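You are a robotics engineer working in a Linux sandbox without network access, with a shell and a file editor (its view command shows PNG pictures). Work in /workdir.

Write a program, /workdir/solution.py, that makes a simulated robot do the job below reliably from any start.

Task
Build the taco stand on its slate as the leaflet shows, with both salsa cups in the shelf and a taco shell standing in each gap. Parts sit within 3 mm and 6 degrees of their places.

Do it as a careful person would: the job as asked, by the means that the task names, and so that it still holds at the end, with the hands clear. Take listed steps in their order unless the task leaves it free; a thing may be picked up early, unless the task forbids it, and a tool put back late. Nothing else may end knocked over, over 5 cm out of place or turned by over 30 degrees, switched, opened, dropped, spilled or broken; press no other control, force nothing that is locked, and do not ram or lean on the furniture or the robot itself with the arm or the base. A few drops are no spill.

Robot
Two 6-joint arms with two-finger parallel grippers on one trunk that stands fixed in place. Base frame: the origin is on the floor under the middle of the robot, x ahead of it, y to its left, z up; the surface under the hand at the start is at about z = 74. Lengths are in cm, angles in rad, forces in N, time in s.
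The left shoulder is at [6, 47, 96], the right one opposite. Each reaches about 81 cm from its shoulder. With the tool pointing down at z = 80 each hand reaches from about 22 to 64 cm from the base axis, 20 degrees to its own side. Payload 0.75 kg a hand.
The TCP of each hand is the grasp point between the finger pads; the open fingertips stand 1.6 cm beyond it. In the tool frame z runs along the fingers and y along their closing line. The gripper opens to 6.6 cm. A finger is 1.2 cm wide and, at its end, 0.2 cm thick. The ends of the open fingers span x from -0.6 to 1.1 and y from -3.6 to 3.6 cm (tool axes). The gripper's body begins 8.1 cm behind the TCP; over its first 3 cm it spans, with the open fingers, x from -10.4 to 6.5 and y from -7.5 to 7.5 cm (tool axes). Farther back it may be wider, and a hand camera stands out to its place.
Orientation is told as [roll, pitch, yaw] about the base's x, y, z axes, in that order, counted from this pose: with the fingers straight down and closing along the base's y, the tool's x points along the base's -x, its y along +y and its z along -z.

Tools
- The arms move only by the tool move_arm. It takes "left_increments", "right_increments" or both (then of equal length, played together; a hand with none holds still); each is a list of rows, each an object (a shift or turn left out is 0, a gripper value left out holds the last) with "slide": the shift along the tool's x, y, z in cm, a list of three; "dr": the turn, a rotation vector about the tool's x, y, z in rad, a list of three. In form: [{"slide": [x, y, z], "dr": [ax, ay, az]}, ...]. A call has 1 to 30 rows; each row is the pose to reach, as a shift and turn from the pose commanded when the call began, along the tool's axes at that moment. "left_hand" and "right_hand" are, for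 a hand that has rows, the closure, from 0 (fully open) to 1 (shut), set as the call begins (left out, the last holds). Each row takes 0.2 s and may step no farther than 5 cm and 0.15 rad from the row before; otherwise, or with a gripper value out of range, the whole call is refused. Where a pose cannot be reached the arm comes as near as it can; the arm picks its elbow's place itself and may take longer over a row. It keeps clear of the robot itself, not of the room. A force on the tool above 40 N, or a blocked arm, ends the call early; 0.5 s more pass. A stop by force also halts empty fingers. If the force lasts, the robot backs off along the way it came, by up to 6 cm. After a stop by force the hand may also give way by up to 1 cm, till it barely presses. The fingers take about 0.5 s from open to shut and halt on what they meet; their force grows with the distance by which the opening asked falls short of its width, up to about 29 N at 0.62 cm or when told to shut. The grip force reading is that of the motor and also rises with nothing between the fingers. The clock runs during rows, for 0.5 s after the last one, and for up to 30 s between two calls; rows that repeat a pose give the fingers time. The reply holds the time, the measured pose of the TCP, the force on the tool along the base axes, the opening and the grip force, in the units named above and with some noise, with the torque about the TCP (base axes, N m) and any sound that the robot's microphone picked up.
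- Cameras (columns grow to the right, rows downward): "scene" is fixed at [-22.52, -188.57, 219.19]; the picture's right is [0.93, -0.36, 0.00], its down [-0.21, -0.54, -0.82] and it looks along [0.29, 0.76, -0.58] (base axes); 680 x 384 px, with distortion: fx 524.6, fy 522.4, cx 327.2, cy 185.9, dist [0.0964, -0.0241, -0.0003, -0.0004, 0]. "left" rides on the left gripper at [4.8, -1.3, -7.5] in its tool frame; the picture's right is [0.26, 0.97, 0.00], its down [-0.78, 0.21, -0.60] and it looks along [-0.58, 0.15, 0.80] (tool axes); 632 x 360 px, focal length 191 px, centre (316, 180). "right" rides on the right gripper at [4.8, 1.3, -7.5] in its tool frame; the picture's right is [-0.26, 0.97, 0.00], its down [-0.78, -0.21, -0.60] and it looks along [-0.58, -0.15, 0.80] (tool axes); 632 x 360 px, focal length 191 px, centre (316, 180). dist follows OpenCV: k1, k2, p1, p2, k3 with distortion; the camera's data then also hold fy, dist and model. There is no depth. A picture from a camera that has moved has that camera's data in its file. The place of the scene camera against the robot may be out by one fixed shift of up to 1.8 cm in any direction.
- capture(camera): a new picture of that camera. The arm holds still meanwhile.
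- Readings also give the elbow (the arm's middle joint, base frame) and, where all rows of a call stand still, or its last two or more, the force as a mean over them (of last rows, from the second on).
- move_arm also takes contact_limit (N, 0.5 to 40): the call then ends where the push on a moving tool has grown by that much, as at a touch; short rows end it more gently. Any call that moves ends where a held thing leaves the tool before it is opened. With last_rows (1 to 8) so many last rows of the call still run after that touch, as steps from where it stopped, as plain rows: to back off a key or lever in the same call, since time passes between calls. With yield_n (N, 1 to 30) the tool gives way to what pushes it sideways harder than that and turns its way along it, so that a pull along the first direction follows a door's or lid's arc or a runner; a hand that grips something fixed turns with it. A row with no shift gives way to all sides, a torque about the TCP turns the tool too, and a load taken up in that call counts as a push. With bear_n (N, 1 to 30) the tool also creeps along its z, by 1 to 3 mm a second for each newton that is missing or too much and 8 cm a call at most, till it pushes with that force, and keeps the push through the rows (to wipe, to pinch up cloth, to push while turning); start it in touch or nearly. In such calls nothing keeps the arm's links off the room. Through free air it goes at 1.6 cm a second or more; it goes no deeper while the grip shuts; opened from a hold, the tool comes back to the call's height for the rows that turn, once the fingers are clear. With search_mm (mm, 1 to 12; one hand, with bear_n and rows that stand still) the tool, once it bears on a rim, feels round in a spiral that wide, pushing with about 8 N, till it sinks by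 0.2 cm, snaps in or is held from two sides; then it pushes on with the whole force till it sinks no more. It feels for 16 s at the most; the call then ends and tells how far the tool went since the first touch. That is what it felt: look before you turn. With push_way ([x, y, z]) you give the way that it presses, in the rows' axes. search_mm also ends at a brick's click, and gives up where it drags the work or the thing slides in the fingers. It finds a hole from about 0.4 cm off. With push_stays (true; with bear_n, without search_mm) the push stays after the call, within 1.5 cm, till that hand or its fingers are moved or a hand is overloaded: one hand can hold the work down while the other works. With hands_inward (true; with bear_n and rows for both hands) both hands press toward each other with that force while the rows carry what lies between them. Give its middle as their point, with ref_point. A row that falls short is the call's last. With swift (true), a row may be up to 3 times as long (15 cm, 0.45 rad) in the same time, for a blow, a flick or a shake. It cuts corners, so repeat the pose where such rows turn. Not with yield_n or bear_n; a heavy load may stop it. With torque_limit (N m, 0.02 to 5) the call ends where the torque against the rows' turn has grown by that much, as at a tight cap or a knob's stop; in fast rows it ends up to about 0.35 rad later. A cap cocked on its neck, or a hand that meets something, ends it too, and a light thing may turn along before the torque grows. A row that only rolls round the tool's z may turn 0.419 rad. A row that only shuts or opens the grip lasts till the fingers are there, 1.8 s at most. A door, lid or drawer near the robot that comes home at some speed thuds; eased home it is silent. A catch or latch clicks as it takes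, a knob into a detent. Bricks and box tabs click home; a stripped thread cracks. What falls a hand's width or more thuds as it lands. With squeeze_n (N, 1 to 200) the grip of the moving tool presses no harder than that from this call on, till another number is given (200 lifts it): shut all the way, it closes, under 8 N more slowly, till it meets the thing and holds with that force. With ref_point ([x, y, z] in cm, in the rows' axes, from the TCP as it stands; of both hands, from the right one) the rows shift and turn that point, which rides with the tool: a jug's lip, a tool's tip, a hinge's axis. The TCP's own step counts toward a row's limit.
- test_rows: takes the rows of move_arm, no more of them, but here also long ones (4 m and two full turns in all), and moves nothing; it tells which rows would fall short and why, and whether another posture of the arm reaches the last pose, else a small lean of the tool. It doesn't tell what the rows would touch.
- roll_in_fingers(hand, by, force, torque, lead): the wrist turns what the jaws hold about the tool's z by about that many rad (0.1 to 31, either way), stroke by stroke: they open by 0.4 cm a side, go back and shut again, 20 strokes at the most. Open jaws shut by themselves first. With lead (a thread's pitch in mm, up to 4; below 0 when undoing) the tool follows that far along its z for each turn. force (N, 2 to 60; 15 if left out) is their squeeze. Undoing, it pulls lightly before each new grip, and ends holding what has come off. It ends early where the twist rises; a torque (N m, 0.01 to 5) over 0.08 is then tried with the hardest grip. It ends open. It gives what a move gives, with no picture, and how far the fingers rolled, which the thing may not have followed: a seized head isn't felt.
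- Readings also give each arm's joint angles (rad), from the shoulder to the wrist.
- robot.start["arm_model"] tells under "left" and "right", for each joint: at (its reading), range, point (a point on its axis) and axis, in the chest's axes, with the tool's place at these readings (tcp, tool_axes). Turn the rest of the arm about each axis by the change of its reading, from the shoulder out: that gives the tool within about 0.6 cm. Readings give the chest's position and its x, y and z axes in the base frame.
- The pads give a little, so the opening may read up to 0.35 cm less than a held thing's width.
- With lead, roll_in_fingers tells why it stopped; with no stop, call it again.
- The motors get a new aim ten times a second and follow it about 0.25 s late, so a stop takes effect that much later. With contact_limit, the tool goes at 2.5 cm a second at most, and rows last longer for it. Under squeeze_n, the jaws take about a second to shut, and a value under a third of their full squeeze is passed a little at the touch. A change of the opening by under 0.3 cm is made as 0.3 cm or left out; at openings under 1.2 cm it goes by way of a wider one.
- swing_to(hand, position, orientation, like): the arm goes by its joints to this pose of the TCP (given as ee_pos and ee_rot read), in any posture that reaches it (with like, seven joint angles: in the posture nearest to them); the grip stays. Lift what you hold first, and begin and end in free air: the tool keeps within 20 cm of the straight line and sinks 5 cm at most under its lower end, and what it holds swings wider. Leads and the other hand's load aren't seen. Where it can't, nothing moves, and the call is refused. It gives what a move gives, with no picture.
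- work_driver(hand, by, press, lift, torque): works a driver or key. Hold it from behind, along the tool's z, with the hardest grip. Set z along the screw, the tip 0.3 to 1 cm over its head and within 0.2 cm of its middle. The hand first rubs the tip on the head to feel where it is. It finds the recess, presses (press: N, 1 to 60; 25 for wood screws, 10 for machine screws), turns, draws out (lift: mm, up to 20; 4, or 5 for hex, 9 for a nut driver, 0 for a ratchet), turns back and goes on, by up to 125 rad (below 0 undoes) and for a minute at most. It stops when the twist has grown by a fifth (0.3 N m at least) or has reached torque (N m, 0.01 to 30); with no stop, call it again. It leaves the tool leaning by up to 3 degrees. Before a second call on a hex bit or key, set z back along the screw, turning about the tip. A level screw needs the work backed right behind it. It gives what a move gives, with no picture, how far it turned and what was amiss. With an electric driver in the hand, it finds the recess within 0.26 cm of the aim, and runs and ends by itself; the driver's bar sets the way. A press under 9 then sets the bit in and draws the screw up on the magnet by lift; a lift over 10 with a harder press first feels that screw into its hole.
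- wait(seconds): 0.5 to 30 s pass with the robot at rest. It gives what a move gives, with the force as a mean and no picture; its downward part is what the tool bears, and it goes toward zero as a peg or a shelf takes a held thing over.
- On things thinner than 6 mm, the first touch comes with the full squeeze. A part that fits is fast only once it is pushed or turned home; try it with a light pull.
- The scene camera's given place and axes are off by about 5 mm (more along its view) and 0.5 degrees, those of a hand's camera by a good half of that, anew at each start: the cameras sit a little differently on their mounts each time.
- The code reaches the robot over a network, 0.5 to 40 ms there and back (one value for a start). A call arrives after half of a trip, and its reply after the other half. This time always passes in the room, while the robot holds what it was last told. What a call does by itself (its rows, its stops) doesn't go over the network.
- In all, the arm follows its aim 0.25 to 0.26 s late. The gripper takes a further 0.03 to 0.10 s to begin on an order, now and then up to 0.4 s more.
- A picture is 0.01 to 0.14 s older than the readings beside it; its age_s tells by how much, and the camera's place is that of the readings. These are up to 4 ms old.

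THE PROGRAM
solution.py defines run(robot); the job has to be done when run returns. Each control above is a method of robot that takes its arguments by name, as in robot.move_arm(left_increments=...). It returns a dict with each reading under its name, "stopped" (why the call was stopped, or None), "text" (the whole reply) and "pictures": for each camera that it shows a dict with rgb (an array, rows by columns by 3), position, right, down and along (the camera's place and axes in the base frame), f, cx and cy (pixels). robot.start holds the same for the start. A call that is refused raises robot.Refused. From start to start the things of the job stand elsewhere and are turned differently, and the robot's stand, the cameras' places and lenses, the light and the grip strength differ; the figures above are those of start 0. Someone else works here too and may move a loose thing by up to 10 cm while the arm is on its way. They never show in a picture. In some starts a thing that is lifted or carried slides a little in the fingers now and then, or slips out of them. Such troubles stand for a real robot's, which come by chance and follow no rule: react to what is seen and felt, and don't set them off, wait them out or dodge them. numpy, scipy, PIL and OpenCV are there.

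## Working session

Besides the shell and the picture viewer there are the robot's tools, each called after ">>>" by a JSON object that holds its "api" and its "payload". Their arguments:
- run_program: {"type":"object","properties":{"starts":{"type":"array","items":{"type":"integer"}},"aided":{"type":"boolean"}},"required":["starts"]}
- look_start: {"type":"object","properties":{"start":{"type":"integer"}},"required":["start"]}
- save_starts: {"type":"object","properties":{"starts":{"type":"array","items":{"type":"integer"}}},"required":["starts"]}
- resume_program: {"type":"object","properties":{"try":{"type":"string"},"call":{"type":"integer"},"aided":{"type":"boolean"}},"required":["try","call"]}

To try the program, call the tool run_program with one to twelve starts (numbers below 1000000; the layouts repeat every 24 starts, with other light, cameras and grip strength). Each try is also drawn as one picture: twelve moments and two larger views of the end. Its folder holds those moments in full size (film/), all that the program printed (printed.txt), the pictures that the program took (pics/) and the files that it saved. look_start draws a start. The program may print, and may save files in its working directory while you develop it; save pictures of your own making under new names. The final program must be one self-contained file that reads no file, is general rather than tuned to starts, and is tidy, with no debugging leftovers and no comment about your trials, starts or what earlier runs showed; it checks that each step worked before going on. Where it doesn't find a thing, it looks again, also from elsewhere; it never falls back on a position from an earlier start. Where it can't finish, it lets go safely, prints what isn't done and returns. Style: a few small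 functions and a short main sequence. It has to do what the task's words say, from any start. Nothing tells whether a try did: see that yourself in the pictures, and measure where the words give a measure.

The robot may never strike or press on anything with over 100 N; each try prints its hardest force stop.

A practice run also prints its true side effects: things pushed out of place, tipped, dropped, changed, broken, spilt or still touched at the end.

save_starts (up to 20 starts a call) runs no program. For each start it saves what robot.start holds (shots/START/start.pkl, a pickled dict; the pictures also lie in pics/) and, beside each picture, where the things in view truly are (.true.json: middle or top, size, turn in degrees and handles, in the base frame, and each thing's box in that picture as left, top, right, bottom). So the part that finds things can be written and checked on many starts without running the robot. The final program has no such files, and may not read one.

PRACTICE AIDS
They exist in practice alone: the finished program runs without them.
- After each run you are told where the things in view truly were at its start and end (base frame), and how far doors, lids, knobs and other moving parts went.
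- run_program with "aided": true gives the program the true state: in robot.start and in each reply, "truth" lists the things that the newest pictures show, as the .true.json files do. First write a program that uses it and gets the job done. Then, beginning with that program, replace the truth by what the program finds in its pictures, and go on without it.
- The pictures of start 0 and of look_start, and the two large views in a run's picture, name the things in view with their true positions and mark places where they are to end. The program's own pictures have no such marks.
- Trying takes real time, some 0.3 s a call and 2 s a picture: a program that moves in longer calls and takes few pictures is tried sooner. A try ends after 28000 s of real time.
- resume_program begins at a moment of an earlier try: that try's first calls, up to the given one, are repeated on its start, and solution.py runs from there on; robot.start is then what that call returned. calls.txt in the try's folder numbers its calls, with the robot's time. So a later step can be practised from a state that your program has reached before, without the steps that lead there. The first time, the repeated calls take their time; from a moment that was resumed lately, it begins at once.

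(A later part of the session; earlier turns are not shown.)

>>> {"api": "run_program", "payload": {"starts": [90,91,93,94,95,96,97,99,102,104,109,121], "aided": true}}

```text
start 90: the program ran to its end; ended at 1055 s after 601 calls; force stops 0; side effects: none; picture: runs/018_start90/film.png
truly, at the start (base frame, cm): slate base middle [53.1, -5.5, 74.8], turned -89.0 degrees; slotted rail middle [27.3, -10.7, 76.7], turned -82.0 degrees; slotted rail middle [31.5, -10.1, 76.7], turned -82.0 degrees; green divider middle [53.1, 30.8, 78.0], turned 8.0 degrees; green divider middle [53.7, 27.1, 78.0], turned 8.0 degrees; green divider middle [54.2, 23.3, 78.0], turned 8.0 degrees; green divider middle [54.8, 19.5, 78.0], turned 8.0 degrees; green divider middle [55.3, 15.8, 78.0], turned 8.0 degrees; red cup shelf middle [34.4, 15.0, 75.6], turned 1.0 degrees; salsa cup middle [30.7, -34.3, 76.5], turned -178.0 degrees; salsa cup middle [36.3, -49.7, 76.5], turned -96.0 degrees; taco shell middle [47.4, -27.1, 77.1], turned -86.0 degrees; taco shell middle [46.1, -32.9, 77.1], turned -88.0 degrees; taco shell middle [41.4, -40.9, 77.1], turned -63.0 degrees; taco shell middle [67.6, -39.9, 77.1], turned 128.0 degrees; rail rack middle [29.4, -10.4, 74.8], turned 8.0 degrees
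truly, at the end (base frame, cm): slate base middle [53.1, -5.5, 74.8], turned -89.0 degrees; slotted rail middle [50.9, -5.5, 76.9], turned -89.0 degrees; slotted rail middle [55.3, -5.5, 76.9], turned -89.0 degrees; green divider middle [53.1, -11.1, 79.0], turned -179.0 degrees; green divider middle [53.1, -6.5, 79.0], turned -179.0 degrees; green divider middle [53.0, -1.9, 79.0], turned -179.0 degrees; green divider middle [52.9, 7.3, 79.0], turned 1.0 degrees; green divider middle [53.0, 2.7, 79.0], turned 1.0 degrees; red cup shelf middle [53.2, -16.3, 78.6], turned -90.0 degrees; salsa cup middle [48.0, -16.2, 78.1], turned -158.0 degrees; salsa cup middle [58.5, -16.3, 78.1], turned -173.0 degrees; taco shell middle [53.0, -4.2, 81.3], turned 91.0 degrees; taco shell middle [53.1, -8.8, 81.3], turned 91.0 degrees; taco shell middle [53.0, 0.4, 81.3], turned 91.0 degrees; taco shell middle [52.9, 5.0, 81.3], turned 91.0 degrees; shelf rest middle [34.4, 15.0, 74.6], turned -89.0 degrees
r0.04 r0.04 d0.02 d0.04 d0.04 d0.02 d0.10 s0.09 c0.15 c0.20 s0.03 s0.02 s0.08 s0.06
The taco stand is built.
calls 602 wall 1771 sim 1055 done 14

start 91: the program ran to its end; ended at 1510 s after 858 calls; force stops 0; side effects: none; picture: runs/018_start91/film.png
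truly, at the start (base frame, cm): slate base middle [56.0, -4.2, 74.8], turned 105.0 degrees; slotted rail middle [33.5, -1.1, 76.7], turned -76.0 degrees; slotted rail middle [37.5, -0.1, 76.7], turned -76.0 degrees; green divider middle [58.9, 33.4, 78.0], turned -7.0 degrees; green divider middle [58.5, 29.6, 78.0], turned -7.0 degrees; green divider middle [58.0, 25.8, 78.0], turned -7.0 degrees; green divider middle [57.6, 22.0, 78.0], turned -7.0 degrees; green divider middle [57.2, 18.3, 78.0], turned -7.0 degrees; red cup shelf middle [39.9, 23.4, 75.6], turned 7.0 degrees; salsa cup middle [30.0, -19.6, 76.5], turned 78.0 degrees; salsa cup middle [49.3, -37.5, 76.5], turned 124.0 degrees; taco shell middle [48.1, -27.4, 77.1], turned -71.0 degrees; taco shell middle [65.1, -31.1, 77.1], turned 118.0 degrees; taco shell middle [34.7, -35.1, 77.1], turned 10.0 degrees; taco shell middle [60.8, -49.1, 77.1], turned -49.0 degrees; shelf rest middle [39.9, 23.4, 74.6], turned -83.0 degrees
truly, at the end (base frame, cm): slate base middle [55.9, -4.1, 74.8], turned 105.0 degrees; slotted rail middle [53.8, -4.7, 76.9], turned -75.0 degrees; slotted rail middle [58.1, -3.5, 76.9], turned -75.0 degrees; green divider middle [57.4, -9.5, 79.0], turned -165.0 degrees; green divider middle [56.2, -5.0, 79.0], turned -165.0 degrees; green divider middle [55.0, -0.6, 79.0], turned -165.0 degrees; green divider middle [53.8, 3.9, 79.0], turned 15.0 degrees; green divider middle [52.6, 8.3, 79.0], turned 15.0 degrees; red cup shelf middle [58.8, -14.5, 78.6], turned -75.0 degrees; salsa cup middle [53.6, -15.9, 78.1], turned 151.0 degrees; salsa cup middle [63.9, -13.2, 78.1], turned 107.0 degrees; taco shell middle [56.8, -7.4, 81.3], turned -75.0 degrees; taco shell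 middle [54.3, 1.5, 81.3], turned 105.0 degrees; taco shell middle [53.2, 6.0, 81.3], turned -74.0 degrees; taco shell middle [55.6, -2.9, 81.3], turned -75.0 degrees; shelf rest middle [39.9, 23.4, 74.6], turned -82.0 degrees
Setback: the rail does not go in
Setback: the cup is not where it was
Setback: the cup is not where it was
r0.08 r0.04 d0.04 d0.08 d0.04 d0.08 d0.05 s0.11 c0.09 c0.06 s0.05 s0.12 s0.07 s0.12
The taco stand is built.
calls 859 wall 2606 sim 1510 done 14

start 93: the program ran to its end; ended at 1069 s after 620 calls; force stops 0; side effects: none; picture: runs/018_start93/film.png
truly, at the start (base frame, cm): slate base middle [46.5, 3.8, 74.8], turned 84.0 degrees; slotted rail middle [25.4, 7.1, 76.7], turned -94.0 degrees; slotted rail middle [29.6, 6.7, 76.7], turned -94.0 degrees; green divider middle [50.1, 42.7, 78.0], turned -7.0 degrees; green divider middle [49.7, 38.9, 78.0], turned -7.0 degrees; green divider middle [49.2, 35.1, 78.0], turned -7.0 degrees; green divider middle [48.7, 31.3, 78.0], turned -7.0 degrees; green divider middle [48.3, 27.6, 78.0], turned -7.0 degrees; red cup shelf middle [35.4, 36.0, 75.6], turned 20.0 degrees; salsa cup middle [25.7, -15.7, 76.5], turned 138.0 degrees; salsa cup middle [24.4, -23.0, 76.5], turned 7.0 degrees; taco shell middle [43.2, -22.8, 77.1], turned 130.0 degrees; taco shell middle [46.2, -43.7, 77.1], turned 138.0 degrees; taco shell middle [67.0, -26.8, 77.1], turned 58.0 degrees; taco shell middle [27.9, -36.2, 77.1], turned -107.0 degrees; rail rack middle [27.5, 6.9, 74.8], turned -4.0 degrees
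truly, at the end (base frame, cm): slate base middle [46.5, 3.8, 74.8], turned 84.0 degrees; slotted rail middle [44.4, 4.0, 76.9], turned -96.0 degrees; slotted rail middle [48.7, 3.5, 76.9], turned -96.0 degrees; green divider middle [47.9, 16.5, 79.0], turned -6.0 degrees; green divider middle [47.4, 11.9, 79.0], turned 174.0 degrees; green divider middle [46.4, 2.8, 79.0], turned 174.0 degrees; green divider middle [46.9, 7.3, 79.0], turned -6.0 degrees; green divider middle [45.9, -1.8, 79.0], turned -6.0 degrees; red cup shelf middle [45.3, -7.0, 78.6], turned 84.0 degrees; salsa cup middle [50.4, -7.6, 78.1], turned -23.0 degrees; salsa cup middle [40.0, -6.4, 78.1], turned 98.0 degrees; taco shell middle [46.7, 5.1, 81.3], turned -96.0 degrees; taco shell middle [47.6, 14.2, 81.3], turned -96.0 degrees; taco shell middle [46.2, 0.5, 81.3], turned 83.0 degrees; taco shell middle [47.2, 9.5, 81.3], turned -97.0 degrees; shelf rest middle [35.4, 36.0, 74.6], turned -70.0 degrees
Setback: the shell is not where it was
r0.07 r0.09 d0.07 d0.07 d0.08 d0.01 d0.03 s0.09 c0.29 c0.09 s0.05 s0.19 s0.07 s0.05
The taco stand is built.
calls 621 wall 1950 sim 1069 done 14

start 94: the program ran to its end; ended at 1230 s after 738 calls; force stops 0; side effects: none; picture: runs/018_start94/film.png
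truly, at the start (base frame, cm): slate base middle [56.4, 0.6, 74.8], turned -98.0 degrees; slotted rail middle [34.0, -0.9, 76.7], turned -80.0 degrees; slotted rail middle [38.2, -0.2, 76.7], turned -80.0 degrees; green divider middle [60.1, 41.9, 78.0], turned 17.0 degrees; green divider middle [61.2, 38.3, 78.0], turned 17.0 degrees; green divider middle [62.4, 34.7, 78.0], turned 17.0 degrees; green divider middle [63.5, 31.0, 78.0], turned 17.0 degrees; green divider middle [64.6, 27.4, 78.0], turned 17.0 degrees; red cup shelf middle [46.7, 33.6, 75.6], turned 4.0 degrees; salsa cup middle [42.5, -24.4, 76.5], turned -24.0 degrees; salsa cup middle [48.9, -20.8, 76.5], turned 90.0 degrees; taco shell middle [60.6, -33.9, 77.1], turned -86.0 degrees; taco shell middle [63.2, -27.4, 77.1], turned -87.0 degrees; taco shell middle [45.6, -39.9, 77.1], turned -131.0 degrees; taco shell middle [61.6, -48.9, 77.1], turned 18.0 degrees; rail rack middle [36.1, -0.5, 74.8], turned 10.0 degrees
truly, at the end (base frame, cm): slate base middle [56.4, 0.6, 74.8], turned -98.0 degrees; slotted rail middle [54.2, 0.9, 76.9], turned -98.0 degrees; slotted rail middle [58.5, 0.2, 76.9], turned -98.0 degrees; green divider middle [55.5, -5.0, 79.0], turned 172.0 degrees; green divider middle [56.2, -0.4, 79.0], turned -9.0 degrees; green divider middle [56.8, 4.1, 79.0], turned -9.0 degrees; green divider middle [58.1, 13.2, 79.0], turned -9.0 degrees; green divider middle [57.5, 8.7, 79.0], turned -9.0 degrees; red cup shelf middle [54.8, -10.1, 78.6], turned -99.0 degrees; salsa cup middle [59.9, -11.1, 78.1], turned 64.0 degrees; salsa cup middle [49.6, -9.3, 78.1], turned -155.0 degrees; taco shell middle [55.8, -2.7, 81.3], turned -98.0 degrees; taco shell middle [56.5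, 1.8, 81.3], turned 81.0 degrees; taco shell middle [57.9, 10.9, 81.3], turned 79.0 degrees; taco shell middle [57.2, 6.3, 81.3], turned -100.0 degrees; shelf rest middle [46.6, 33.6, 74.6], turned -86.0 degrees
r0.12 r0.02 d0.11 d0.05 d0.12 d0.06 d0.13 s0.10 c0.38 c0.08 s0.11 s0.15 s0.12 s0.15
The taco stand is built.
calls 739 wall 2159 sim 1230 done 14

start 95: the program ran to its end; ended at 1394 s after 811 calls; force stops 0; side effects: none; picture: runs/018_start95/film.png
truly, at the start (base frame, cm): slate base middle [52.7, -15.0, 74.8], turned 77.0 degrees; slotted rail middle [29.0, -11.0, 76.7], turned -73.0 degrees; slotted rail middle [33.0, -9.8, 76.7], turned -73.0 degrees; green divider middle [53.6, 25.4, 78.0], turned -26.0 degrees; green divider middle [51.9, 22.0, 78.0], turned -26.0 degrees; green divider middle [50.2, 18.6, 78.0], turned -26.0 degrees; green divider middle [48.6, 15.2, 78.0], turned -26.0 degrees; green divider middle [46.9, 11.8, 78.0], turned -26.0 degrees; red cup shelf middle [35.9, 13.5, 75.6], turned -6.0 degrees; salsa cup middle [44.3, -36.8, 76.5], turned 80.0 degrees; salsa cup middle [25.7, -37.1, 76.5], turned 54.0 degrees; taco shell middle [30.4, -51.9, 77.1], turned -118.0 degrees; taco shell middle [55.7, -38.3, 77.1], turned -102.0 degrees; taco shell middle [50.6, -47.6, 77.1], turned -77.0 degrees; taco shell middle [57.0, -63.9, 77.1], turned -52.0 degrees; shelf rest middle [35.9, 13.5, 74.6], turned -96.0 degrees
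truly, at the end (base frame, cm): slate base middle [52.8, -15.0, 74.8], turned 77.0 degrees; slotted rail middle [50.6, -14.4, 76.9], turned -103.0 degrees; slotted rail middle [54.9, -15.4, 76.9], turned -103.0 degrees; green divider middle [51.5, -20.3, 79.0], turned 167.0 degrees; green divider middle [52.5, -15.9, 79.0], turned 167.0 degrees; green divider middle [53.6, -11.4, 79.0], turned 167.0 degrees; green divider middle [54.6, -6.9, 79.0], turned 167.0 degrees; green divider middle [55.6, -2.4, 79.0], turned -13.0 degrees; red cup shelf middle [50.3, -25.4, 78.6], turned -104.0 degrees; salsa cup middle [55.5, -26.8, 78.1], turned 112.0 degrees; salsa cup middle [45.1, -24.3, 78.1], turned 97.0 degrees; taco shell middle [55.2, -4.6, 81.3], turned 76.0 degrees; taco shell middle [52.0, -18.2, 81.3], turned 77.0 degrees; taco shell middle [54.4, -9.3, 81.3], turned 77.0 degrees; taco shell middle [53.2, -13.8, 81.3], turned 77.0 degrees; shelf rest middle [35.9, 13.5, 74.6], turned -96.0 degrees
r0.10 r0.12 d0.15 d0.12 d0.09 d0.11 d0.16 s0.14 c0.11 c0.10 s0.17 s0.28 s0.13 s0.06
The taco stand is built.
calls 812 wall 2439 sim 1394 done 14

start 96: the program ran to its end; ended at 1047 s after 599 calls; force stops 0; side effects: none; picture: runs/018_start96/film.png
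truly, at the start (base frame, cm): slate base middle [48.6, -4.7, 74.8], turned 76.0 degrees; slotted rail middle [27.8, -11.5, 76.7], turned -91.0 degrees; slotted rail middle [32.0, -11.5, 76.7], turned -91.0 degrees; green divider middle [60.9, 33.8, 78.0], turned -19.0 degrees; green divider middle [59.6, 30.2, 78.0], turned -19.0 degrees; green divider middle [58.4, 26.6, 78.0], turned -19.0 degrees; green divider middle [57.1, 23.0, 78.0], turned -19.0 degrees; green divider middle [55.9, 19.4, 78.0], turned -19.0 degrees; red cup shelf middle [26.5, 20.4, 75.6], turned 9.0 degrees; salsa cup middle [26.9, -34.2, 76.5], turned -31.0 degrees; salsa cup middle [34.7, -34.8, 76.5], turned -85.0 degrees; taco shell middle [49.3, -27.2, 77.1], turned -82.0 degrees; taco shell middle [56.3, -53.8, 77.1], turned -54.0 degrees; taco shell middle [45.3, -38.4, 77.1], turned 83.0 degrees; taco shell middle [40.2, -56.5, 77.1], turned 24.0 degrees; rail rack middle [29.9, -11.5, 74.8], turned -1.0 degrees
truly, at the end (base frame, cm): slate base middle [48.6, -4.7, 74.8], turned 76.0 degrees; slotted rail middle [46.5, -4.1, 76.9], turned -104.0 degrees; slotted rail middle [50.8, -5.1, 76.9], turned -104.0 degrees; green divider middle [47.3, -10.0, 79.0], turned 166.0 degrees; green divider middle [51.6, 7.8, 79.0], turned -14.0 degrees; red cup shelf middle [46.1, -15.1, 78.6], turned -102.0 degrees; salsa cup middle [41.0, -13.9, 78.1], turned 120.0 degrees; salsa cup middle [51.4, -16.3, 78.1], turned -176.0 degrees; taco shell middle [47.9, -7.9, 81.3], turned 77.0 degrees; taco shell middle [51.0, 5.5, 81.3], turned 76.0 degrees; taco shell middle [49.0, -3.4, 81.3], turned -103.0 degrees; taco shell middle [50.0, 1.1, 81.3], turned -104.0 degrees; shelf rest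 middle [26.5, 20.4, 74.6], turned -82.0 degrees; rail rack middle [29.9, -11.5, 74.8], turned -1.0 degrees; divider rack middle [58.3, 26.4, 74.8], turned -109.0 degrees
r0.15 r0.08 d0.13 d0.14 d0.11 d0.08 d0.14 s0.14 c0.30 c0.18 s0.14 s0.08 s0.10 s0.10
The taco stand is built.
calls 600 wall 1823 sim 1046 done 14

start 97: the program ran to its end; ended at 1106 s after 647 calls; force stops 0; side effects: none; picture: runs/018_start97/film.png
truly, at the start (base frame, cm): slate base middle [50.6, 7.6, 74.8], turned -87.0 degrees; slotted rail middle [28.4, 3.6, 76.7], turned -93.0 degrees; slotted rail middle [32.5, 3.4, 76.7], turned -93.0 degrees; green divider middle [57.5, 44.7, 78.0], turned 3.0 degrees; green divider middle [57.7, 40.9, 78.0], turned 3.0 degrees; green divider middle [57.9, 37.2, 78.0], turned 3.0 degrees; green divider middle [58.1, 33.4, 78.0], turned 3.0 degrees; green divider middle [58.3, 29.6, 78.0], turned 3.0 degrees; red cup shelf middle [34.2, 30.7, 75.6], turned -17.0 degrees; salsa cup middle [42.6, -44.8, 76.5], turned -81.0 degrees; salsa cup middle [38.2, -29.2, 76.5], turned 167.0 degrees; taco shell middle [69.9, -15.7, 77.1], turned 48.0 degrees; taco shell middle [34.8, -17.9, 77.1], turned 91.0 degrees; taco shell middle [50.5, -22.0, 77.1], turned 177.0 degrees; taco shell middle [66.8, -39.6, 77.1], turned 174.0 degrees; shelf rest middle [34.2, 30.7, 74.6], turned -107.0 degrees
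truly, at the end (base frame, cm): slate base middle [50.6, 7.6, 74.8], turned -87.0 degrees; slotted rail middle [48.4, 7.5, 76.9], turned -87.0 degrees; slotted rail middle [52.8, 7.6, 76.9], turned -87.0 degrees; green divider middle [50.9, 2.0, 79.0], turned -178.0 degrees; green divider middle [50.7, 6.6, 79.0], turned 2.0 degrees; green divider middle [50.1, 20.4, 79.0], turned 2.0 degrees; red cup shelf middle [51.1, -3.2, 78.6], turned 92.0 degrees; salsa cup middle [56.4, -3.0, 78.1], turned 61.0 degrees; salsa cup middle [45.8, -3.3, 78.1], turned -92.0 degrees; taco shell middle [50.8, 4.3, 81.3], turned 92.0 degrees; taco shell middle [50.3, 13.5, 81.3], turned 92.0 degrees; taco shell middle [50.1, 18.0, 81.3], turned -88.0 degrees; taco shell middle [50.6, 8.9, 81.3], turned -88.0 degrees; shelf rest middle [34.2, 30.7, 74.6], turned -108.0 degrees; divider rack middle [57.9, 37.1, 74.8], turned -87.0 degrees; rail rack middle [30.7, 3.6, 74.8], turned -3.0 degrees
Setback: the cup is not where it was
r0.12 r0.02 d0.17 d0.13 d0.09 d0.05 d0.01 s0.07 c0.13 c0.18 s0.10 s0.02 s0.07 s0.03
The taco stand is built.
calls 648 wall 1926 sim 1106 done 14

start 99: the program ran to its end; ended at 669 s after 363 calls; force stops 0; side effects: none; picture: runs/018_start99/film.png
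truly, at the start (base frame, cm): slate base middle [50.8, -6.4, 74.8], turned -79.0 degrees; slotted rail middle [25.2, -2.3, 76.7], turned -85.0 degrees; slotted rail middle [29.4, -2.0, 76.7], turned -85.0 degrees; green divider middle [60.1, 35.5, 78.0], turned -34.0 degrees; green divider middle [58.0, 32.4, 78.0], turned -34.0 degrees; green divider middle [55.8, 29.2, 78.0], turned -34.0 degrees; green divider middle [53.7, 26.1, 78.0], turned -34.0 degrees; green divider middle [51.5, 23.0, 78.0], turned -34.0 degrees; red cup shelf middle [35.7, 26.5, 75.6], turned -26.0 degrees; salsa cup middle [45.6, -36.7, 76.5], turned -31.0 degrees; salsa cup middle [60.1, -29.9, 76.5], turned -89.0 degrees; taco shell middle [35.7, -40.6, 77.1], turned -172.0 degrees; taco shell middle [28.1, -34.8, 77.1], turned 16.0 degrees; taco shell middle [62.8, -39.8, 77.1], turned 57.0 degrees; taco shell middle [53.7, -52.6, 77.1], turned -86.0 degrees; rail rack middle [27.3, -2.1, 74.8], turned 5.0 degrees
truly, at the end (base frame, cm): slate base middle [50.8, -6.4, 74.8], turned -79.0 degrees; slotted rail middle [52.9, -5.9, 76.9], turned -79.0 degrees; slotted rail middle [29.5, -2.3, 76.7], turned -84.0 degrees; green divider middle [60.1, 35.5, 78.0], turned -34.0 degrees; green divider middle [58.0, 32.4, 78.0], turned -34.0 degrees; green divider middle [55.8, 29.2, 78.0], turned -34.0 degrees; green divider middle [53.7, 26.1, 78.0], turned -34.0 degrees; green divider middle [51.5, 23.0, 78.0], turned -34.0 degrees; red cup shelf middle [35.7, 26.5, 75.6], turned -26.0 degrees; salsa cup middle [45.6, -36.7, 76.5], turned -31.0 degrees; salsa cup middle [60.1, -29.9, 76.5], turned -89.0 degrees; taco shell middle [35.7, -40.6, 77.1], turned -172.0 degrees; taco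 shell middle [28.1, -34.8, 77.1], turned 16.0 degrees; taco shell middle [62.8, -39.8, 77.1], turned 57.0 degrees; taco shell middle [53.7, -52.6, 77.1], turned -86.0 degrees; shelf rest middle [35.7, 26.5, 74.6], turned -116.0 degrees
Setback: the right arm was stopped: stopped in row 6 (right hand): the held thing left the tool; the commanded pose is now the measured one
Setback: the right arm has no free way
Setback: the right arm has no free way
Setback: the rail is not where it was
Setback: no way to hold the rail reaches its place
Setback: the rail is not where it was
Setback: the rail is not where it was
Setback: the rail is not where it was
Setback: the rail is not where it was
Setback: the rail is not where it was
Not done: rail, divider, divider, divider, divider, divider, shelf, cup, cup, shell, shell, shell, shell
calls 364 wall 1030 sim 669 done 1

start 102: the program ran to its end; ended at 1058 s after 615 calls; force stops 0; side effects: none; picture: runs/018_start102/film.png
truly, at the start (base frame, cm): slate base middle [50.2, 1.1, 74.8], turned -104.0 degrees; slotted rail middle [28.4, 3.9, 76.7], turned -75.0 degrees; slotted rail middle [32.5, 5.0, 76.7], turned -75.0 degrees; green divider middle [53.1, 39.5, 78.0], turned 14.0 degrees; green divider middle [54.1, 35.8, 78.0], turned 14.0 degrees; green divider middle [55.0, 32.1, 78.0], turned 14.0 degrees; green divider middle [56.0, 28.5, 78.0], turned 14.0 degrees; green divider middle [56.9, 24.8, 78.0], turned 14.0 degrees; red cup shelf middle [28.3, 29.7, 75.6], turned -37.0 degrees; salsa cup middle [27.1, -37.9, 76.5], turned 111.0 degrees; salsa cup middle [28.4, -27.4, 76.5], turned 174.0 degrees; taco shell middle [51.6, -21.2, 77.1], turned -85.0 degrees; taco shell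 middle [50.8, -29.9, 77.1], turned -105.0 degrees; taco shell middle [68.6, -37.4, 77.1], turned 180.0 degrees; taco shell middle [50.1, -41.5, 77.1], turned -120.0 degrees; shelf rest middle [28.3, 29.7, 74.6], turned -127.0 degrees
truly, at the end (base frame, cm): slate base middle [50.2, 1.1, 74.8], turned -104.0 degrees; slotted rail middle [52.3, 0.6, 76.9], turned -104.0 degrees; slotted rail middle [48.1, 1.7, 76.9], turned -104.0 degrees; green divider middle [53.4, 13.5, 79.0], turned -14.0 degrees; green divider middle [48.8, -4.3, 79.0], turned -14.0 degrees; green divider middle [50.0, 0.1, 79.0], turned -14.0 degrees; red cup shelf middle [47.6, -9.4, 78.6], turned 76.0 degrees; salsa cup middle [42.4, -8.0, 78.1], turned -3.0 degrees; salsa cup middle [52.8, -10.6, 78.1], turned -8.0 degrees; taco shell middle [50.5, 2.5, 81.3], turned -105.0 degrees; taco shell middle [51.7, 6.8, 81.3], turned 75.0 degrees; taco shell middle [49.3, -2.1, 81.3], turned -104.0 degrees; taco shell middle [52.8, 11.3, 81.3], turned 75.0 degrees; shelf rest middle [28.3, 29.7, 74.6], turned -128.0 degrees; divider rack middle [55.0, 32.1, 74.8], turned -76.0 degrees; rail rack middle [30.6, 4.5, 74.8], turned 16.0 degrees
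Setback: the cup is not where it was
r0.05 r0.08 d0.11 d0.12 d0.03 d0.05 d0.06 s0.02 c0.09 c0.11 s0.06 s0.08 s0.14 s0.10
The taco stand is built.
calls 616 wall 1788 sim 1058 done 14

start 104: the program ran to its end; ended at 1351 s after 768 calls; force stops 0; side effects: none; picture: runs/018_start104/film.png
truly, at the start (base frame, cm): slate base middle [45.0, 6.1, 74.8], turned -100.0 degrees; slotted rail middle [23.6, 0.3, 76.7], turned -98.0 degrees; slotted rail middle [27.8, -0.3, 76.7], turned -98.0 degrees; green divider middle [45.3, 43.7, 78.0], turned -11.0 degrees; green divider middle [44.6, 39.9, 78.0], turned -11.0 degrees; green divider middle [43.9, 36.2, 78.0], turned -11.0 degrees; green divider middle [43.1, 32.5, 78.0], turned -11.0 degrees; green divider middle [42.4, 28.7, 78.0], turned -11.0 degrees; red cup shelf middle [25.5, 35.2, 75.6], turned 3.0 degrees; salsa cup middle [30.6, -36.4, 76.5], turned 79.0 degrees; salsa cup middle [26.6, -22.2, 76.5], turned 30.0 degrees; taco shell middle [48.6, -16.4, 77.1], turned 96.0 degrees; taco shell middle [39.3, -23.1, 77.1], turned -98.0 degrees; taco shell middle [49.1, -31.9, 77.1], turned -78.0 degrees; taco shell middle [48.0, -41.7, 77.1], turned 75.0 degrees; rail rack middle [25.7, 0.0, 74.8], turned -8.0 degrees
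truly, at the end (base frame, cm): slate base middle [45.0, 6.1, 74.8], turned -100.0 degrees; slotted rail middle [42.8, 6.5, 76.9], turned -99.0 degrees; slotted rail middle [47.2, 5.7, 76.9], turned -100.0 degrees; green divider middle [47.2, 18.8, 79.0], turned -10.0 degrees; green divider middle [44.1, 0.6, 79.0], turned 170.0 degrees; red cup shelf middle [43.2, -4.5, 78.6], turned -100.0 degrees; salsa cup middle [48.6, -5.5, 78.1], turned -169.0 degrees; salsa cup middle [38.0, -3.6, 78.1], turned -123.0 degrees; taco shell middle [46.0, 11.9, 81.3], turned -100.0 degrees; taco shell middle [46.8, 16.5, 81.3], turned 80.0 degrees; taco shell middle [44.6, 2.8, 81.3], turned 81.0 degrees; taco shell middle [45.3, 7.3, 81.3], turned -99.0 degrees; shelf rest middle [25.5, 35.2, 74.6], turned -87.0 degrees; divider rack middle [43.9, 36.2, 74.8], turned -101.0 degrees
Setback: a cup is not to be found
Setback: a cup is not to be found
Setback: the shell is not where it was
r0.04 r0.04 d0.10 d0.03 d0.06 d0.08 d0.07 s0.08 c0.24 c0.12 s0.07 s0.03 s0.11 s0.18
The taco stand is built.
calls 769 wall 2269 sim 1351 done 14

start 109: the program ran to its end; ended at 1124 s after 674 calls; force stops 0; side effects: none; picture: runs/018_start109/film.png
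truly, at the start (base frame, cm): slate base middle [51.3, -0.5, 74.8], turned 81.0 degrees; slotted rail middle [23.9, 0.6, 76.7], turned -87.0 degrees; slotted rail middle [28.1, 0.8, 76.7], turned -87.0 degrees; green divider middle [59.5, 38.6, 78.0], turned -23.0 degrees; green divider middle [58.0, 35.1, 78.0], turned -23.0 degrees; green divider middle [56.5, 31.6, 78.0], turned -23.0 degrees; green divider middle [55.1, 28.1, 78.0], turned -23.0 degrees; green divider middle [53.6, 24.6, 78.0], turned -23.0 degrees; red cup shelf middle [36.4, 30.2, 75.6], turned 31.0 degrees; salsa cup middle [26.0, -34.8, 76.5], turned -173.0 degrees; salsa cup middle [25.0, -42.8, 76.5], turned -52.0 degrees; taco shell middle [28.5, -24.6, 77.1], turned 45.0 degrees; taco shell middle [55.4, -30.6, 77.1], turned -98.0 degrees; taco shell middle [42.0, -44.2, 77.1], turned 99.0 degrees; taco shell middle [53.5, -42.6, 77.1], turned -166.0 degrees; rail rack middle [26.0, 0.7, 74.8], turned 3.0 degrees
truly, at the end (base frame, cm): slate base middle [51.3, -0.5, 74.8], turned 81.0 degrees; slotted rail middle [49.2, -0.1, 76.9], turned -99.0 degrees; slotted rail middle [53.6, -0.7, 76.9], turned -99.0 degrees; green divider middle [53.3, 12.2, 79.0], turned -9.0 degrees; green divider middle [52.6, 7.7, 79.0], turned -9.0 degrees; green divider middle [51.9, 3.1, 79.0], turned -9.0 degrees; green divider middle [51.2, -1.4, 79.0], turned 171.0 degrees; green divider middle [50.5, -5.9, 79.0], turned 171.0 degrees; red cup shelf middle [49.7, -11.1, 78.6], turned 82.0 degrees; salsa cup middle [54.9, -11.9, 78.1], turned 80.0 degrees; salsa cup middle [44.6, -10.3, 78.1], turned 119.0 degrees; taco shell middle [52.3, 5.3, 81.3], turned 81.0 degrees; taco shell middle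 [50.8, -3.7, 81.3], turned -99.0 degrees; taco shell middle [51.5, 0.8, 81.3], turned -99.0 degrees; taco shell middle [53.0, 9.7, 81.3], turned 81.0 degrees; shelf rest middle [36.4, 30.3, 74.6], turned -59.0 degrees
r0.19 r0.09 d0.06 d0.10 d0.06 d0.10 d0.15 s0.11 c0.11 c0.25 s0.18 s0.08 s0.02 s0.06
The taco stand is built.
calls 675 wall 2099 sim 1124 done 14

start 121: the program ran to its end; ended at 1162 s after 708 calls; force stops 0; side effects: none; picture: runs/018_start121/film.png
truly, at the start (base frame, cm): slate base middle [50.6, 7.6, 74.8], turned -87.0 degrees; slotted rail middle [28.4, 3.6, 76.7], turned -93.0 degrees; slotted rail middle [32.5, 3.4, 76.7], turned -93.0 degrees; green divider middle [57.5, 44.7, 78.0], turned 3.0 degrees; green divider middle [57.7, 40.9, 78.0], turned 3.0 degrees; green divider middle [57.9, 37.2, 78.0], turned 3.0 degrees; green divider middle [58.1, 33.4, 78.0], turned 3.0 degrees; green divider middle [58.3, 29.6, 78.0], turned 3.0 degrees; red cup shelf middle [34.2, 30.7, 75.6], turned -17.0 degrees; salsa cup middle [42.6, -44.8, 76.5], turned -81.0 degrees; salsa cup middle [38.2, -29.2, 76.5], turned 167.0 degrees; taco shell middle [69.9, -15.7, 77.1], turned 48.0 degrees; taco shell middle [34.8, -17.9, 77.1], turned 91.0 degrees; taco shell middle [50.5, -22.0, 77.1], turned 177.0 degrees; taco shell middle [66.8, -39.6, 77.1], turned 174.0 degrees; rail rack middle [30.5, 3.5, 74.8], turned -3.0 degrees
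truly, at the end (base frame, cm): slate base middle [50.6, 7.6, 74.8], turned -87.0 degrees; slotted rail middle [48.4, 7.6, 76.9], turned -87.0 degrees; slotted rail middle [52.8, 7.8, 76.9], turned -87.0 degrees; green divider middle [50.9, 2.2, 79.0], turned -177.0 degrees; green divider middle [50.7, 6.7, 79.0], turned 3.0 degrees; green divider middle [50.1, 20.5, 79.0], turned 3.0 degrees; red cup shelf middle [51.2, -3.0, 78.6], turned 92.0 degrees; salsa cup middle [56.4, -2.8, 78.1], turned -112.0 degrees; salsa cup middle [46.0, -3.2, 78.1], turned -51.0 degrees; taco shell middle [50.7, 4.4, 81.3], turned 92.0 degrees; taco shell middle [50.3, 13.5, 81.3], turned -88.0 degrees; taco shell middle [50.1, 18.1, 81.3], turned -87.0 degrees; taco shell middle [50.5, 8.9, 81.3], turned -87.0 degrees; shelf rest middle [34.3, 30.7, 74.6], turned -108.0 degrees; divider rack middle [57.9, 37.1, 74.8], turned -87.0 degrees; rail rack middle [30.6, 3.5, 74.8], turned -3.0 degrees
r0.08 r0.12 d0.21 d0.17 d0.14 d0.11 d0.19 s0.19 c0.14 c0.31 s0.05 s0.02 s0.04 s0.12
The taco stand is built.
calls 709 wall 2175 sim 1162 done 14
```

```bash
cd /workdir && export OMP_NUM_THREADS=1 && python fin.py runs/018_start{90,91,93,94,95,96,97,102,104,109,121} 2>&1 | cut -c1-200; grep -h "SET cup" runs/018_*/notes.txt | cut -c1-140; grep -h REVIEW runs/018_*/notes.txt | awk '{print $13,$14,$15,$16,$17,$18}'
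```

```text
start90 x [  3  -3   0   0   0   0   0   0   7 -16   0   0   0   0] y [ 0  0 -4  0 -6 -1 -7 -3 -5  9 -7 -3 -8 -4] max 0.19
start91 x [ 0  3 -3 -7 -1 -5  0  0  7 -1  5  8  6 12] y [ 8  2  6  6  5  5  4  8  2  2  3 -8  2  1] max 0.12
start93 x [ 6  3  2  5  8  0  3  7 11  5  4 16 -1  1] y [  2   9   1   1   2   1   1  -2 -20  -3  -4   8   6   6] max 0.23
start94 x [10  1  9  3  8  2  7  2 29 -4  9 14 10  5] y [ -6  -2  -9  -5 -10  -6 -10  -8 -21  -2   3  -1  -7 -13] max 0.36
start95 x [ -8  -9 -11 -10  -9  -6 -14 -10   9  -1 -17  -1   4   0] y [ -6  -8 -11  -7  -3  -9  -7 -10  -3  -9   0  28  12  -6] max 0.28
start96 x [-13  -9  -5 -14 -11  -8 -14 -10 -19  -7   2  -7  -6  -3] y [ 3  2 -3  3  3  2 -1  2 14 11 -7 -1  8  7] max 0.23
start97 x [ 10   0  -1  -1   0   0   1   1   4 -12   9  -1   0   1] y [ 0  0  6  6  6  6  6  3  1  5 -5 -4  6  6] max 0.13
tart102 x [ -3  -6  -1  -7  -1   2  -2   2 -10  -6  -3   1 -13   2] y [-4  2  5  7  1  5 -3  6  8  0  1  5 -5 -8] max 0.14
tart104 x [ 2 -2 -9 -2 -5  0 -3 -5  3 -6 -5  1  7  2] y [ 4 -4  3  2 -2  7  4  1 18  5  2  1  9 16] max 0.19
tart109 x [-15  -7  -6 -10  -5 -10 -14  -8  -8  -9  16   2  -2  -6] y [10  6  3  3  4  4  4  4 -2 20 12 10  0  0] max 0.22
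tart121 x [-10 -10 -11 -10 -10 -10 -19 -18 -14 -23  -1  -1   0 -10] y [ 1  0 11  9  7  6  5 10 -2 22  0 -2 -4 -5] max 0.31
mean [-0.02 -0.04 -0.03 -0.05 -0.02 -0.03 -0.05 -0.04  0.02 -0.07  0.02  0.03  0.00  0.00]
std  [ 0.08  0.05  0.06  0.06  0.06  0.04  0.08  0.07  0.13  0.07  0.08  0.07  0.06  0.05]
mean [ 0.01  0.01  0.01  0.02  0.01  0.02 -0.01  0.01 -0.01  0.05 -0.00  0.03  0.02 -0.00]
std  [ 0.05  0.04  0.06  0.05  0.05  0.05  0.05  0.06  0.12  0.09  0.05  0.09  0.07  0.08]
mean [ 0.00  0.00  0.00  0.00  0.00  0.00  0.00 -0.00 -0.05 -0.05  0.02  0.02  0.02  0.02]
std  [ 0.00  0.00  0.00  0.00  0.00  0.00  0.00  0.00  0.00  0.00  0.00  0.00  0.00  0.00]
[366 633s] SET cup [-0.01 0.03 -0. ] [-0.37 -0.15 0.01] TRUE [-0.07 0.03 -0.04] err [0.05 0.02 0.04] tilt 0
[402 688s] SET cup [-0.01 0.01 -0.01] [0.05 -0.15 0.26] TRUE [-0.08 -0.05 -0.04] err [0.07 0.05 0.04] tilt 0
[389 693s] SET cup [-0.08 -0.04 0.02] [0.18 -0.22 -0.16] TRUE [-0.24 0.04 -0.04] err [0.15 -0.08 0.07] tilt 0
[527 955s] SET cup [0.01 -0.01 -0.01] [0.38 0.2 -0.07] TRUE [-0.09 0.07 -0.04] err [0.12 -0.09 0.03] tilt 0
[402 680s] SET cup [-0.02 -0. 0. ] [-0.28 -0.19 -0.18] TRUE [-0.09 0.02 -0.04] err [0.07 -0.01 0.05] tilt 0
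[441 739s] SET cup [-0.13 0.02 0.01] [-0.13 0.24 0.12] TRUE [-0.25 -0.03 -0.05] err [0.13 0.06 0.06] tilt 0
[384 648s] SET cup [0.03 0.01 -0.01] [-0.07 0.28 0.2 ] TRUE [-0.01 0.13 -0.04] err [0.04 -0.12 0.04] tilt 0
[429 715s] SET cup [-0.09 -0.19 0.01] [0.31 -0.08 -0.27] TRUE [-0.01 -0.3 -0.04] err [-0.08 0.1 0.05] tilt 0
[464 769s] SET cup [-0. -0.12 0.01] [0.37 -0.11 -0.49] TRUE [0.09 -0.25 -0.04] err [-0.1 0.12 0.05] tilt 0
[391 704s] SET cup [-0.04 -0.04 0. ] [0.11 -0.04 -0.01] TRUE [-0.09 -0.11 -0.04] err [0.05 0.07 0.05] tilt 0
[433 769s] SET cup [0.16 0.04 0.01] [-0.11 -0.34 0.12] TRUE [0.12 0.15 -0.05] err [0.02 -0.11 0.05] tilt 0
[607 1088s] SET cup [-0.01 -0.03 -0.01] [0. 0.31 -0.01] TRUE [0.03 -0.07 -0.04] err [-0.03 0.04 0.04] tilt 0
[679 1211s] SET cup [-0.03 0.04 -0.01] [-0.41 -0.17 0.3 ] TRUE [0.01 -0.04 -0.04] err [-0.05 0.1 0.04] tilt 0
[348 606s] SET cup [0.03 -0.05 -0. ] [0. -0.02 0.44] TRUE [0.12 -0.14 -0.04] err [-0.09 0.09 0.04] tilt 0
[393 674s] SET cup [0.06 0.06 0.02] [-0.19 -0.12 0.29] TRUE [0.01 0.09 -0.05] err [0.05 -0.02 0.07] tilt 0
[421 727s] SET cup [-0.15 0.23 -0.01] [0.31 0.11 0.58] TRUE [-0.17 0.51 -0.04] err [0.02 -0.29 0.04] tilt 0
[460 786s] SET cup [-0.17 0.2 -0.01] [0.17 0.02 -0.35] TRUE [-0.23 0.38 -0.05] err [0.06 -0.19 0.04] tilt 0
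[498 846s] SET cup [-0.09 -0.08 0.03] [0.25 -0.13 -0.2 ] TRUE [-0.01 -0.05 -0.04] err [-0.09 -0.05 0.07] tilt 0
[463 824s] SET cup [0.13 0.13 -0.02] [-0.36 0.5 0.26] TRUE [0.35 0.17 -0.06] err [-0.2 -0.03 0.04] tilt 0
[502 885s] SET cup [-0.08 0.03 -0. ] [-0.14 -0.23 0.26] TRUE [-0.15 0.05 -0.05] err [0.06 -0.02 0.05] tilt 0
[547 953s] SET cup [-0.02 -0.01 0. ] [-0.23 -0.26 1.29] TRUE [-0.03 0.09 -0.05] err [0. -0.08 0.05] tilt 0
[376 662s] SET cup [0.04 0.02 -0. ] [0.04 0.4 0.03] TRUE [0.16 0.26 -0.05] err [-0.11 -0.24 0.04] tilt 0
[412 722s] SET cup [0.01 0.04 0. ] [-0.32 -0.2 -0.33] TRUE [-0.14 0.11 -0.05] err [0.14 -0.05 0.05] tilt 0
[363 622s] SET cup [0.03 0.07 0. ] [0.08 -0.2 0.16] TRUE [0.03 0.12 -0.04] err [-0.01 -0.05 0.04] tilt 0
[431 735s] SET cup [0.04 -0.03 0.01] [0.53 0.01 0.1 ] TRUE [0.17 -0.02 -0.04] err [-0.12 -0.04 0.06] tilt 0
c0.09/0.08 c0.11/0.08 s0.06/0.07 s0.08/0.12 s0.14/0.11 s0.10/0.07
c0.24/0.12 c0.12/0.08 s0.07/0.06 s0.03/0.09 s0.11/0.11 s0.18/0.16
c0.11/0.01 c0.25/0.14 s0.18/0.13 s0.08/0.12 s0.02/0.10 s0.06/0.12
c0.14/0.06 c0.31/0.23 s0.05/0.05 s0.02/0.04 s0.04/0.06 s0.12/0.03
c0.15/0.10 c0.20/0.12 s0.03/0.12 s0.02/0.18 s0.08/0.10 s0.06/0.08
c0.09/0.11 c0.06/0.07 s0.05/0.08 s0.12/0.24 s0.07/0.14 s0.12/0.09
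c0.29/0.23 c0.09/0.09 s0.05/0.07 s0.19/0.10 s0.07/0.10 s0.05/0.08
c0.38/0.26 c0.08/0.14 s0.11/0.13 s0.15/0.13 s0.12/0.13 s0.15/0.04
c0.11/0.19 c0.10/0.08 s0.17/0.14 s0.28/0.29 s0.13/0.21 s0.06/0.14
c0.30/0.11 c0.18/0.08 s0.14/0.06 s0.08/0.09 s0.10/0.12 s0.10/0.13
c0.13/0.10 c0.18/0.09 s0.10/0.09 s0.02/0.06 s0.07/0.14 s0.03/0.06
```

```bash
cd /workdir && grep -v "shows\|seek" runs/018_start99/notes.txt | sed -n '1,200p' | tail -42 | cut -c1-190
```

```text
[130 229s] look | r rai0.48/197 | l rai0.65/96
[132 234s] shut rail left off [-0.05 0.12 0.06] [-0.17 -0.04 -0.21] width 0.7 F [-0.2 -0.3 0.7]
[136 238s] look | l rai0.60/95 | r rai0.66/258
[142 255s] look | r sla0.77/299 rai0.47/167 | l rai0.55/101 sla0.74/252
[142 255s] off [-0.01 0.23 4.26] [-0.28 0.03 0.5 ] TRUE [-0.03 0.25 4.2 ] err [0.02 -0.01 0.07] tilt 0
[145 258s] look | r sla0.77/182 rai0.46/175 | l rai0.50/100 sla0.68/228
[145 258s] off [-0.01 0.13 1.22] [-0.3 0.22 0.31] TRUE [-0.05 0.15 1.2 ] err [0.04 -0.01 0.02] tilt 0
[146 259s] press [0. 0. 0.57] w 0.00 [0.2 0.23 0.88] [0.1 -0.31 0.15] F [-4.1 5.3 5.4]
[147 260s] press [-0.1 -0.12 0.23] w 0.00 [0.22 0.22 0.98] [0.27 -0.88 0.28] F [1.2 -1.2 8.4]
[148 265s] press [-0.21 -0.22 0.53] w 0.20 [-0.01 -0.16 0.79] [0.53 -0.18 -0.07] F [4.4 -3.2 -2.6]
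[149 272s] press [-0.2 -0.14 0.34] w 0.35 [-0.12 -0.11 0.1 ] [0.29 0.28 0.1 ] F [2.9 -2.2 1.3]
[152 272s] look | r sla0.74/210 rai0.48/256 | l sla0.59/252 rai0.45/67
[152 272s] off [-0.13 -0.07 0.07] [0.24 0.15 0.08] TRUE [-0.11 -0.14 0.1 ] err [-0.02 0.06 -0.03] tilt 1
[156 276s] look | r sla0.75/197 rai0.47/272 | l sla0.62/275 rai0.55/127
[156 276s] SET rail [-0.11 -0.04 0.03] [-0.05 -0.03 0.06] TRUE [-0.09 -0.04 -0. ] err [-0.02 0.01 0.03] tilt 0
[158 283s] DONE rail
[158 283s] PLAN rail [31.9 -15.82 88.76] right 0.5 tilt 0 w 0.8 right 1.9 tilt 0 w 0.8
[161 292s] look | r rai0.13/272
[161 292s] TROUBLE the rail is not where it was
[189 343s] STOCK missing [] open 13 (6.8, 'rail')
[189 343s] TROUBLE no way to hold the rail reaches its place
[215 388s] STOCK missing ['rail'] open 13 (0.8, 'divider')
[239 432s] STOCK missing [] open 13 (5.6, 'rail')
[239 432s] PLAN rail [30.26 -7.53 80. ] left 2.9 tilt 90 w 3.4 right 1.4 tilt 29 w 0.8 meet
[242 448s] look | l rai0.45/200 rai0.04/279
[242 448s] TROUBLE the rail is not where it was
[271 497s] STOCK missing [] open 13 (2.8, 'rail')
[271 497s] PLAN rail [30.3 1.63 85.24] left 0.9 tilt 41 w 0.8 left 3.1 tilt 41 w 0.8
[273 508s] look | l sla0.74/161 rai0.61/105 rai0.21/176
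[273 508s] TROUBLE the rail is not where it was
[300 553s] STOCK missing [] open 13 (2.4, 'rail')
[300 553s] PLAN rail [30.37 1.98 80.89] right 2.9 tilt 14 w 0.8 right 1.3 tilt 14 w 0.8
[302 563s] look | r sla0.78/137 rai0.63/215 rai0.27/267
[302 563s] TROUBLE the rail is not where it was
[329 606s] STOCK missing [] open 13 (2.4, 'rail')
[329 606s] PLAN rail [30.27 2.14 80.85] right 0.8 tilt 30 w 0.8 right 2.5 tilt 30 w 0.8
[331 613s] look | r sla0.77/198 rai0.18/226 rai0.61/83
[331 613s] TROUBLE the rail is not where it was
[358 656s] STOCK missing [] open 13 (2.8, 'rail')
[358 656s] PLAN rail [29.83 1.67 80.83] right 1.3 tilt 29 w 0.8 right 2.7 tilt 29 w 0.8
[360 663s] look | r sla0.78/123 rai0.61/270 rai0.28/171
[360 663s] TROUBLE the rail is not where it was
```

```bash
cd /workdir && sed -n '1,200p' runs/018_start99/notes.txt | head -52 | cut -c1-190
```

```text
[28 45s] seek slate 2 1.60 [52.28 -6.76 73.99]
[28 45s] seek rail 2 1.77 [27.76 -2.34 74.01]
[28 45s] seek divider 2 1.38 [56.62 28.89 74.03]
[28 45s] seek shelf 2 1.69 [36.4 26.31 73.93]
[28 45s] seek shell 2 1.69 [63.03 -40.36 74.05]
[28 45s] seek shell 2 1.35 [35.8 -41.01 73.93]
[28 45s] seek shell 2 1.44 [53.75 -53.22 74.05]
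[28 45s] seek shell 2 1.34 [28.24 -34.97 74.02]
[28 45s] seek cup 4 1.95 [45.87 -37.12 73.99]
[28 45s] seek cup 4 1.78 [60.37 -30.52 73.96]
[28 45s] STOCK missing [] open 14 (0.9, 'divider')
[28 45s] PLAN rail [29.86 -2.16 76.72] right 0.9 tilt 29 w 0.8 right 2.1 tilt 29 w 0.8
[31 58s] look | r rai0.45/177 sla0.71/144 rai0.61/177 rai0.39/175
[34 62s] look | r rai0.44/225 rai0.39/195 rai0.57/146 sla0.69/164
[36 67s] shut rail right off [0.15 0.08 -0.14] [-0.1 -0.12 -0.11] width 0.74 F [-1.1 -1.8 -0.1]
[38 70s] look | r rai0.41/194
[39 72s] STOPPED stopped in row 6 (right hand): the held thing left the tool; the commanded pose is now the measured one
[39 72s] TROUBLE the right arm was stopped: stopped in row 6 (right hand): the held thing left the tool; the commanded pose is now the measured one
[68 119s] seek rail 36 1.08 [33.08 -14.94 87.39]
[68 119s] STOCK missing [] open 14 (15.8, 'rail')
[68 119s] PLAN rail [33.08 -14.94 88. ] right 1.0 tilt 41 w 0.8 right 2.4 tilt 41 w 0.8
[68 119s] TROUBLE the right arm has no free way
[83 147s] TROUBLE the right arm has no free way
[110 190s] shows rail [(0.06, 204), (0.31, 54)]
[110 190s] seek rail 12 1.49 [32.03 -13.65 89.43]
[110 190s] STOCK missing [] open 14 (16.7, 'rail')
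[110 190s] PLAN rail [25.79 -2.41 76.75] right 0.5 tilt 14 w 0.8 left 4.7 tilt 62 w 0.8 meet
[112 200s] look | r rai0.46/176 sla0.74/230 rai0.54/272
[116 205s] look | r rai0.53/160 rai0.31/120 sla0.70/179
[119 211s] shut rail right off [0.11 0.01 -0.06] [0.2 0.21 -0.18] width 0.74 F [1.7 1.9 -0.6]
[121 214s] look | r rai0.38/194
[126 226s] look | r rai0.50/198 | l rai0.63/97
[130 229s] look | r rai0.48/197 | l rai0.65/96
[132 234s] shut rail left off [-0.05 0.12 0.06] [-0.17 -0.04 -0.21] width 0.7 F [-0.2 -0.3 0.7]
[136 238s] look | l rai0.60/95 | r rai0.66/258
[142 255s] look | r sla0.77/299 rai0.47/167 | l rai0.55/101 sla0.74/252
[142 255s] off [-0.01 0.23 4.26] [-0.28 0.03 0.5 ] TRUE [-0.03 0.25 4.2 ] err [0.02 -0.01 0.07] tilt 0
[145 258s] look | r sla0.77/182 rai0.46/175 | l rai0.50/100 sla0.68/228
[145 258s] off [-0.01 0.13 1.22] [-0.3 0.22 0.31] TRUE [-0.05 0.15 1.2 ] err [0.04 -0.01 0.02] tilt 0
[146 259s] press [0. 0. 0.57] w 0.00 [0.2 0.23 0.88] [0.1 -0.31 0.15] F [-4.1 5.3 5.4]
[147 260s] press [-0.1 -0.12 0.23] w 0.00 [0.22 0.22 0.98] [0.27 -0.88 0.28] F [1.2 -1.2 8.4]
[148 265s] press [-0.21 -0.22 0.53] w 0.20 [-0.01 -0.16 0.79] [0.53 -0.18 -0.07] F [4.4 -3.2 -2.6]
[149 272s] press [-0.2 -0.14 0.34] w 0.35 [-0.12 -0.11 0.1 ] [0.29 0.28 0.1 ] F [2.9 -2.2 1.3]
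[152 272s] look | r sla0.74/210 rai0.48/256 | l sla0.59/252 rai0.45/67
[152 272s] off [-0.13 -0.07 0.07] [0.24 0.15 0.08] TRUE [-0.11 -0.14 0.1 ] err [-0.02 0.06 -0.03] tilt 1
[156 276s] look | r sla0.75/197 rai0.47/272 | l sla0.62/275 rai0.55/127
[156 276s] SET rail [-0.11 -0.04 0.03] [-0.05 -0.03 0.06] TRUE [-0.09 -0.04 -0. ] err [-0.02 0.01 0.03] tilt 0
[158 283s] DONE rail
[158 283s] PLAN rail [31.9 -15.82 88.76] right 0.5 tilt 0 w 0.8 right 1.9 tilt 0 w 0.8
[161 292s] look | r rai0.13/272
[161 292s] TROUBLE the rail is not where it was
[189 343s] shows rail [(0.21, 194), (0.12, 156), (0.35, 73)]
```

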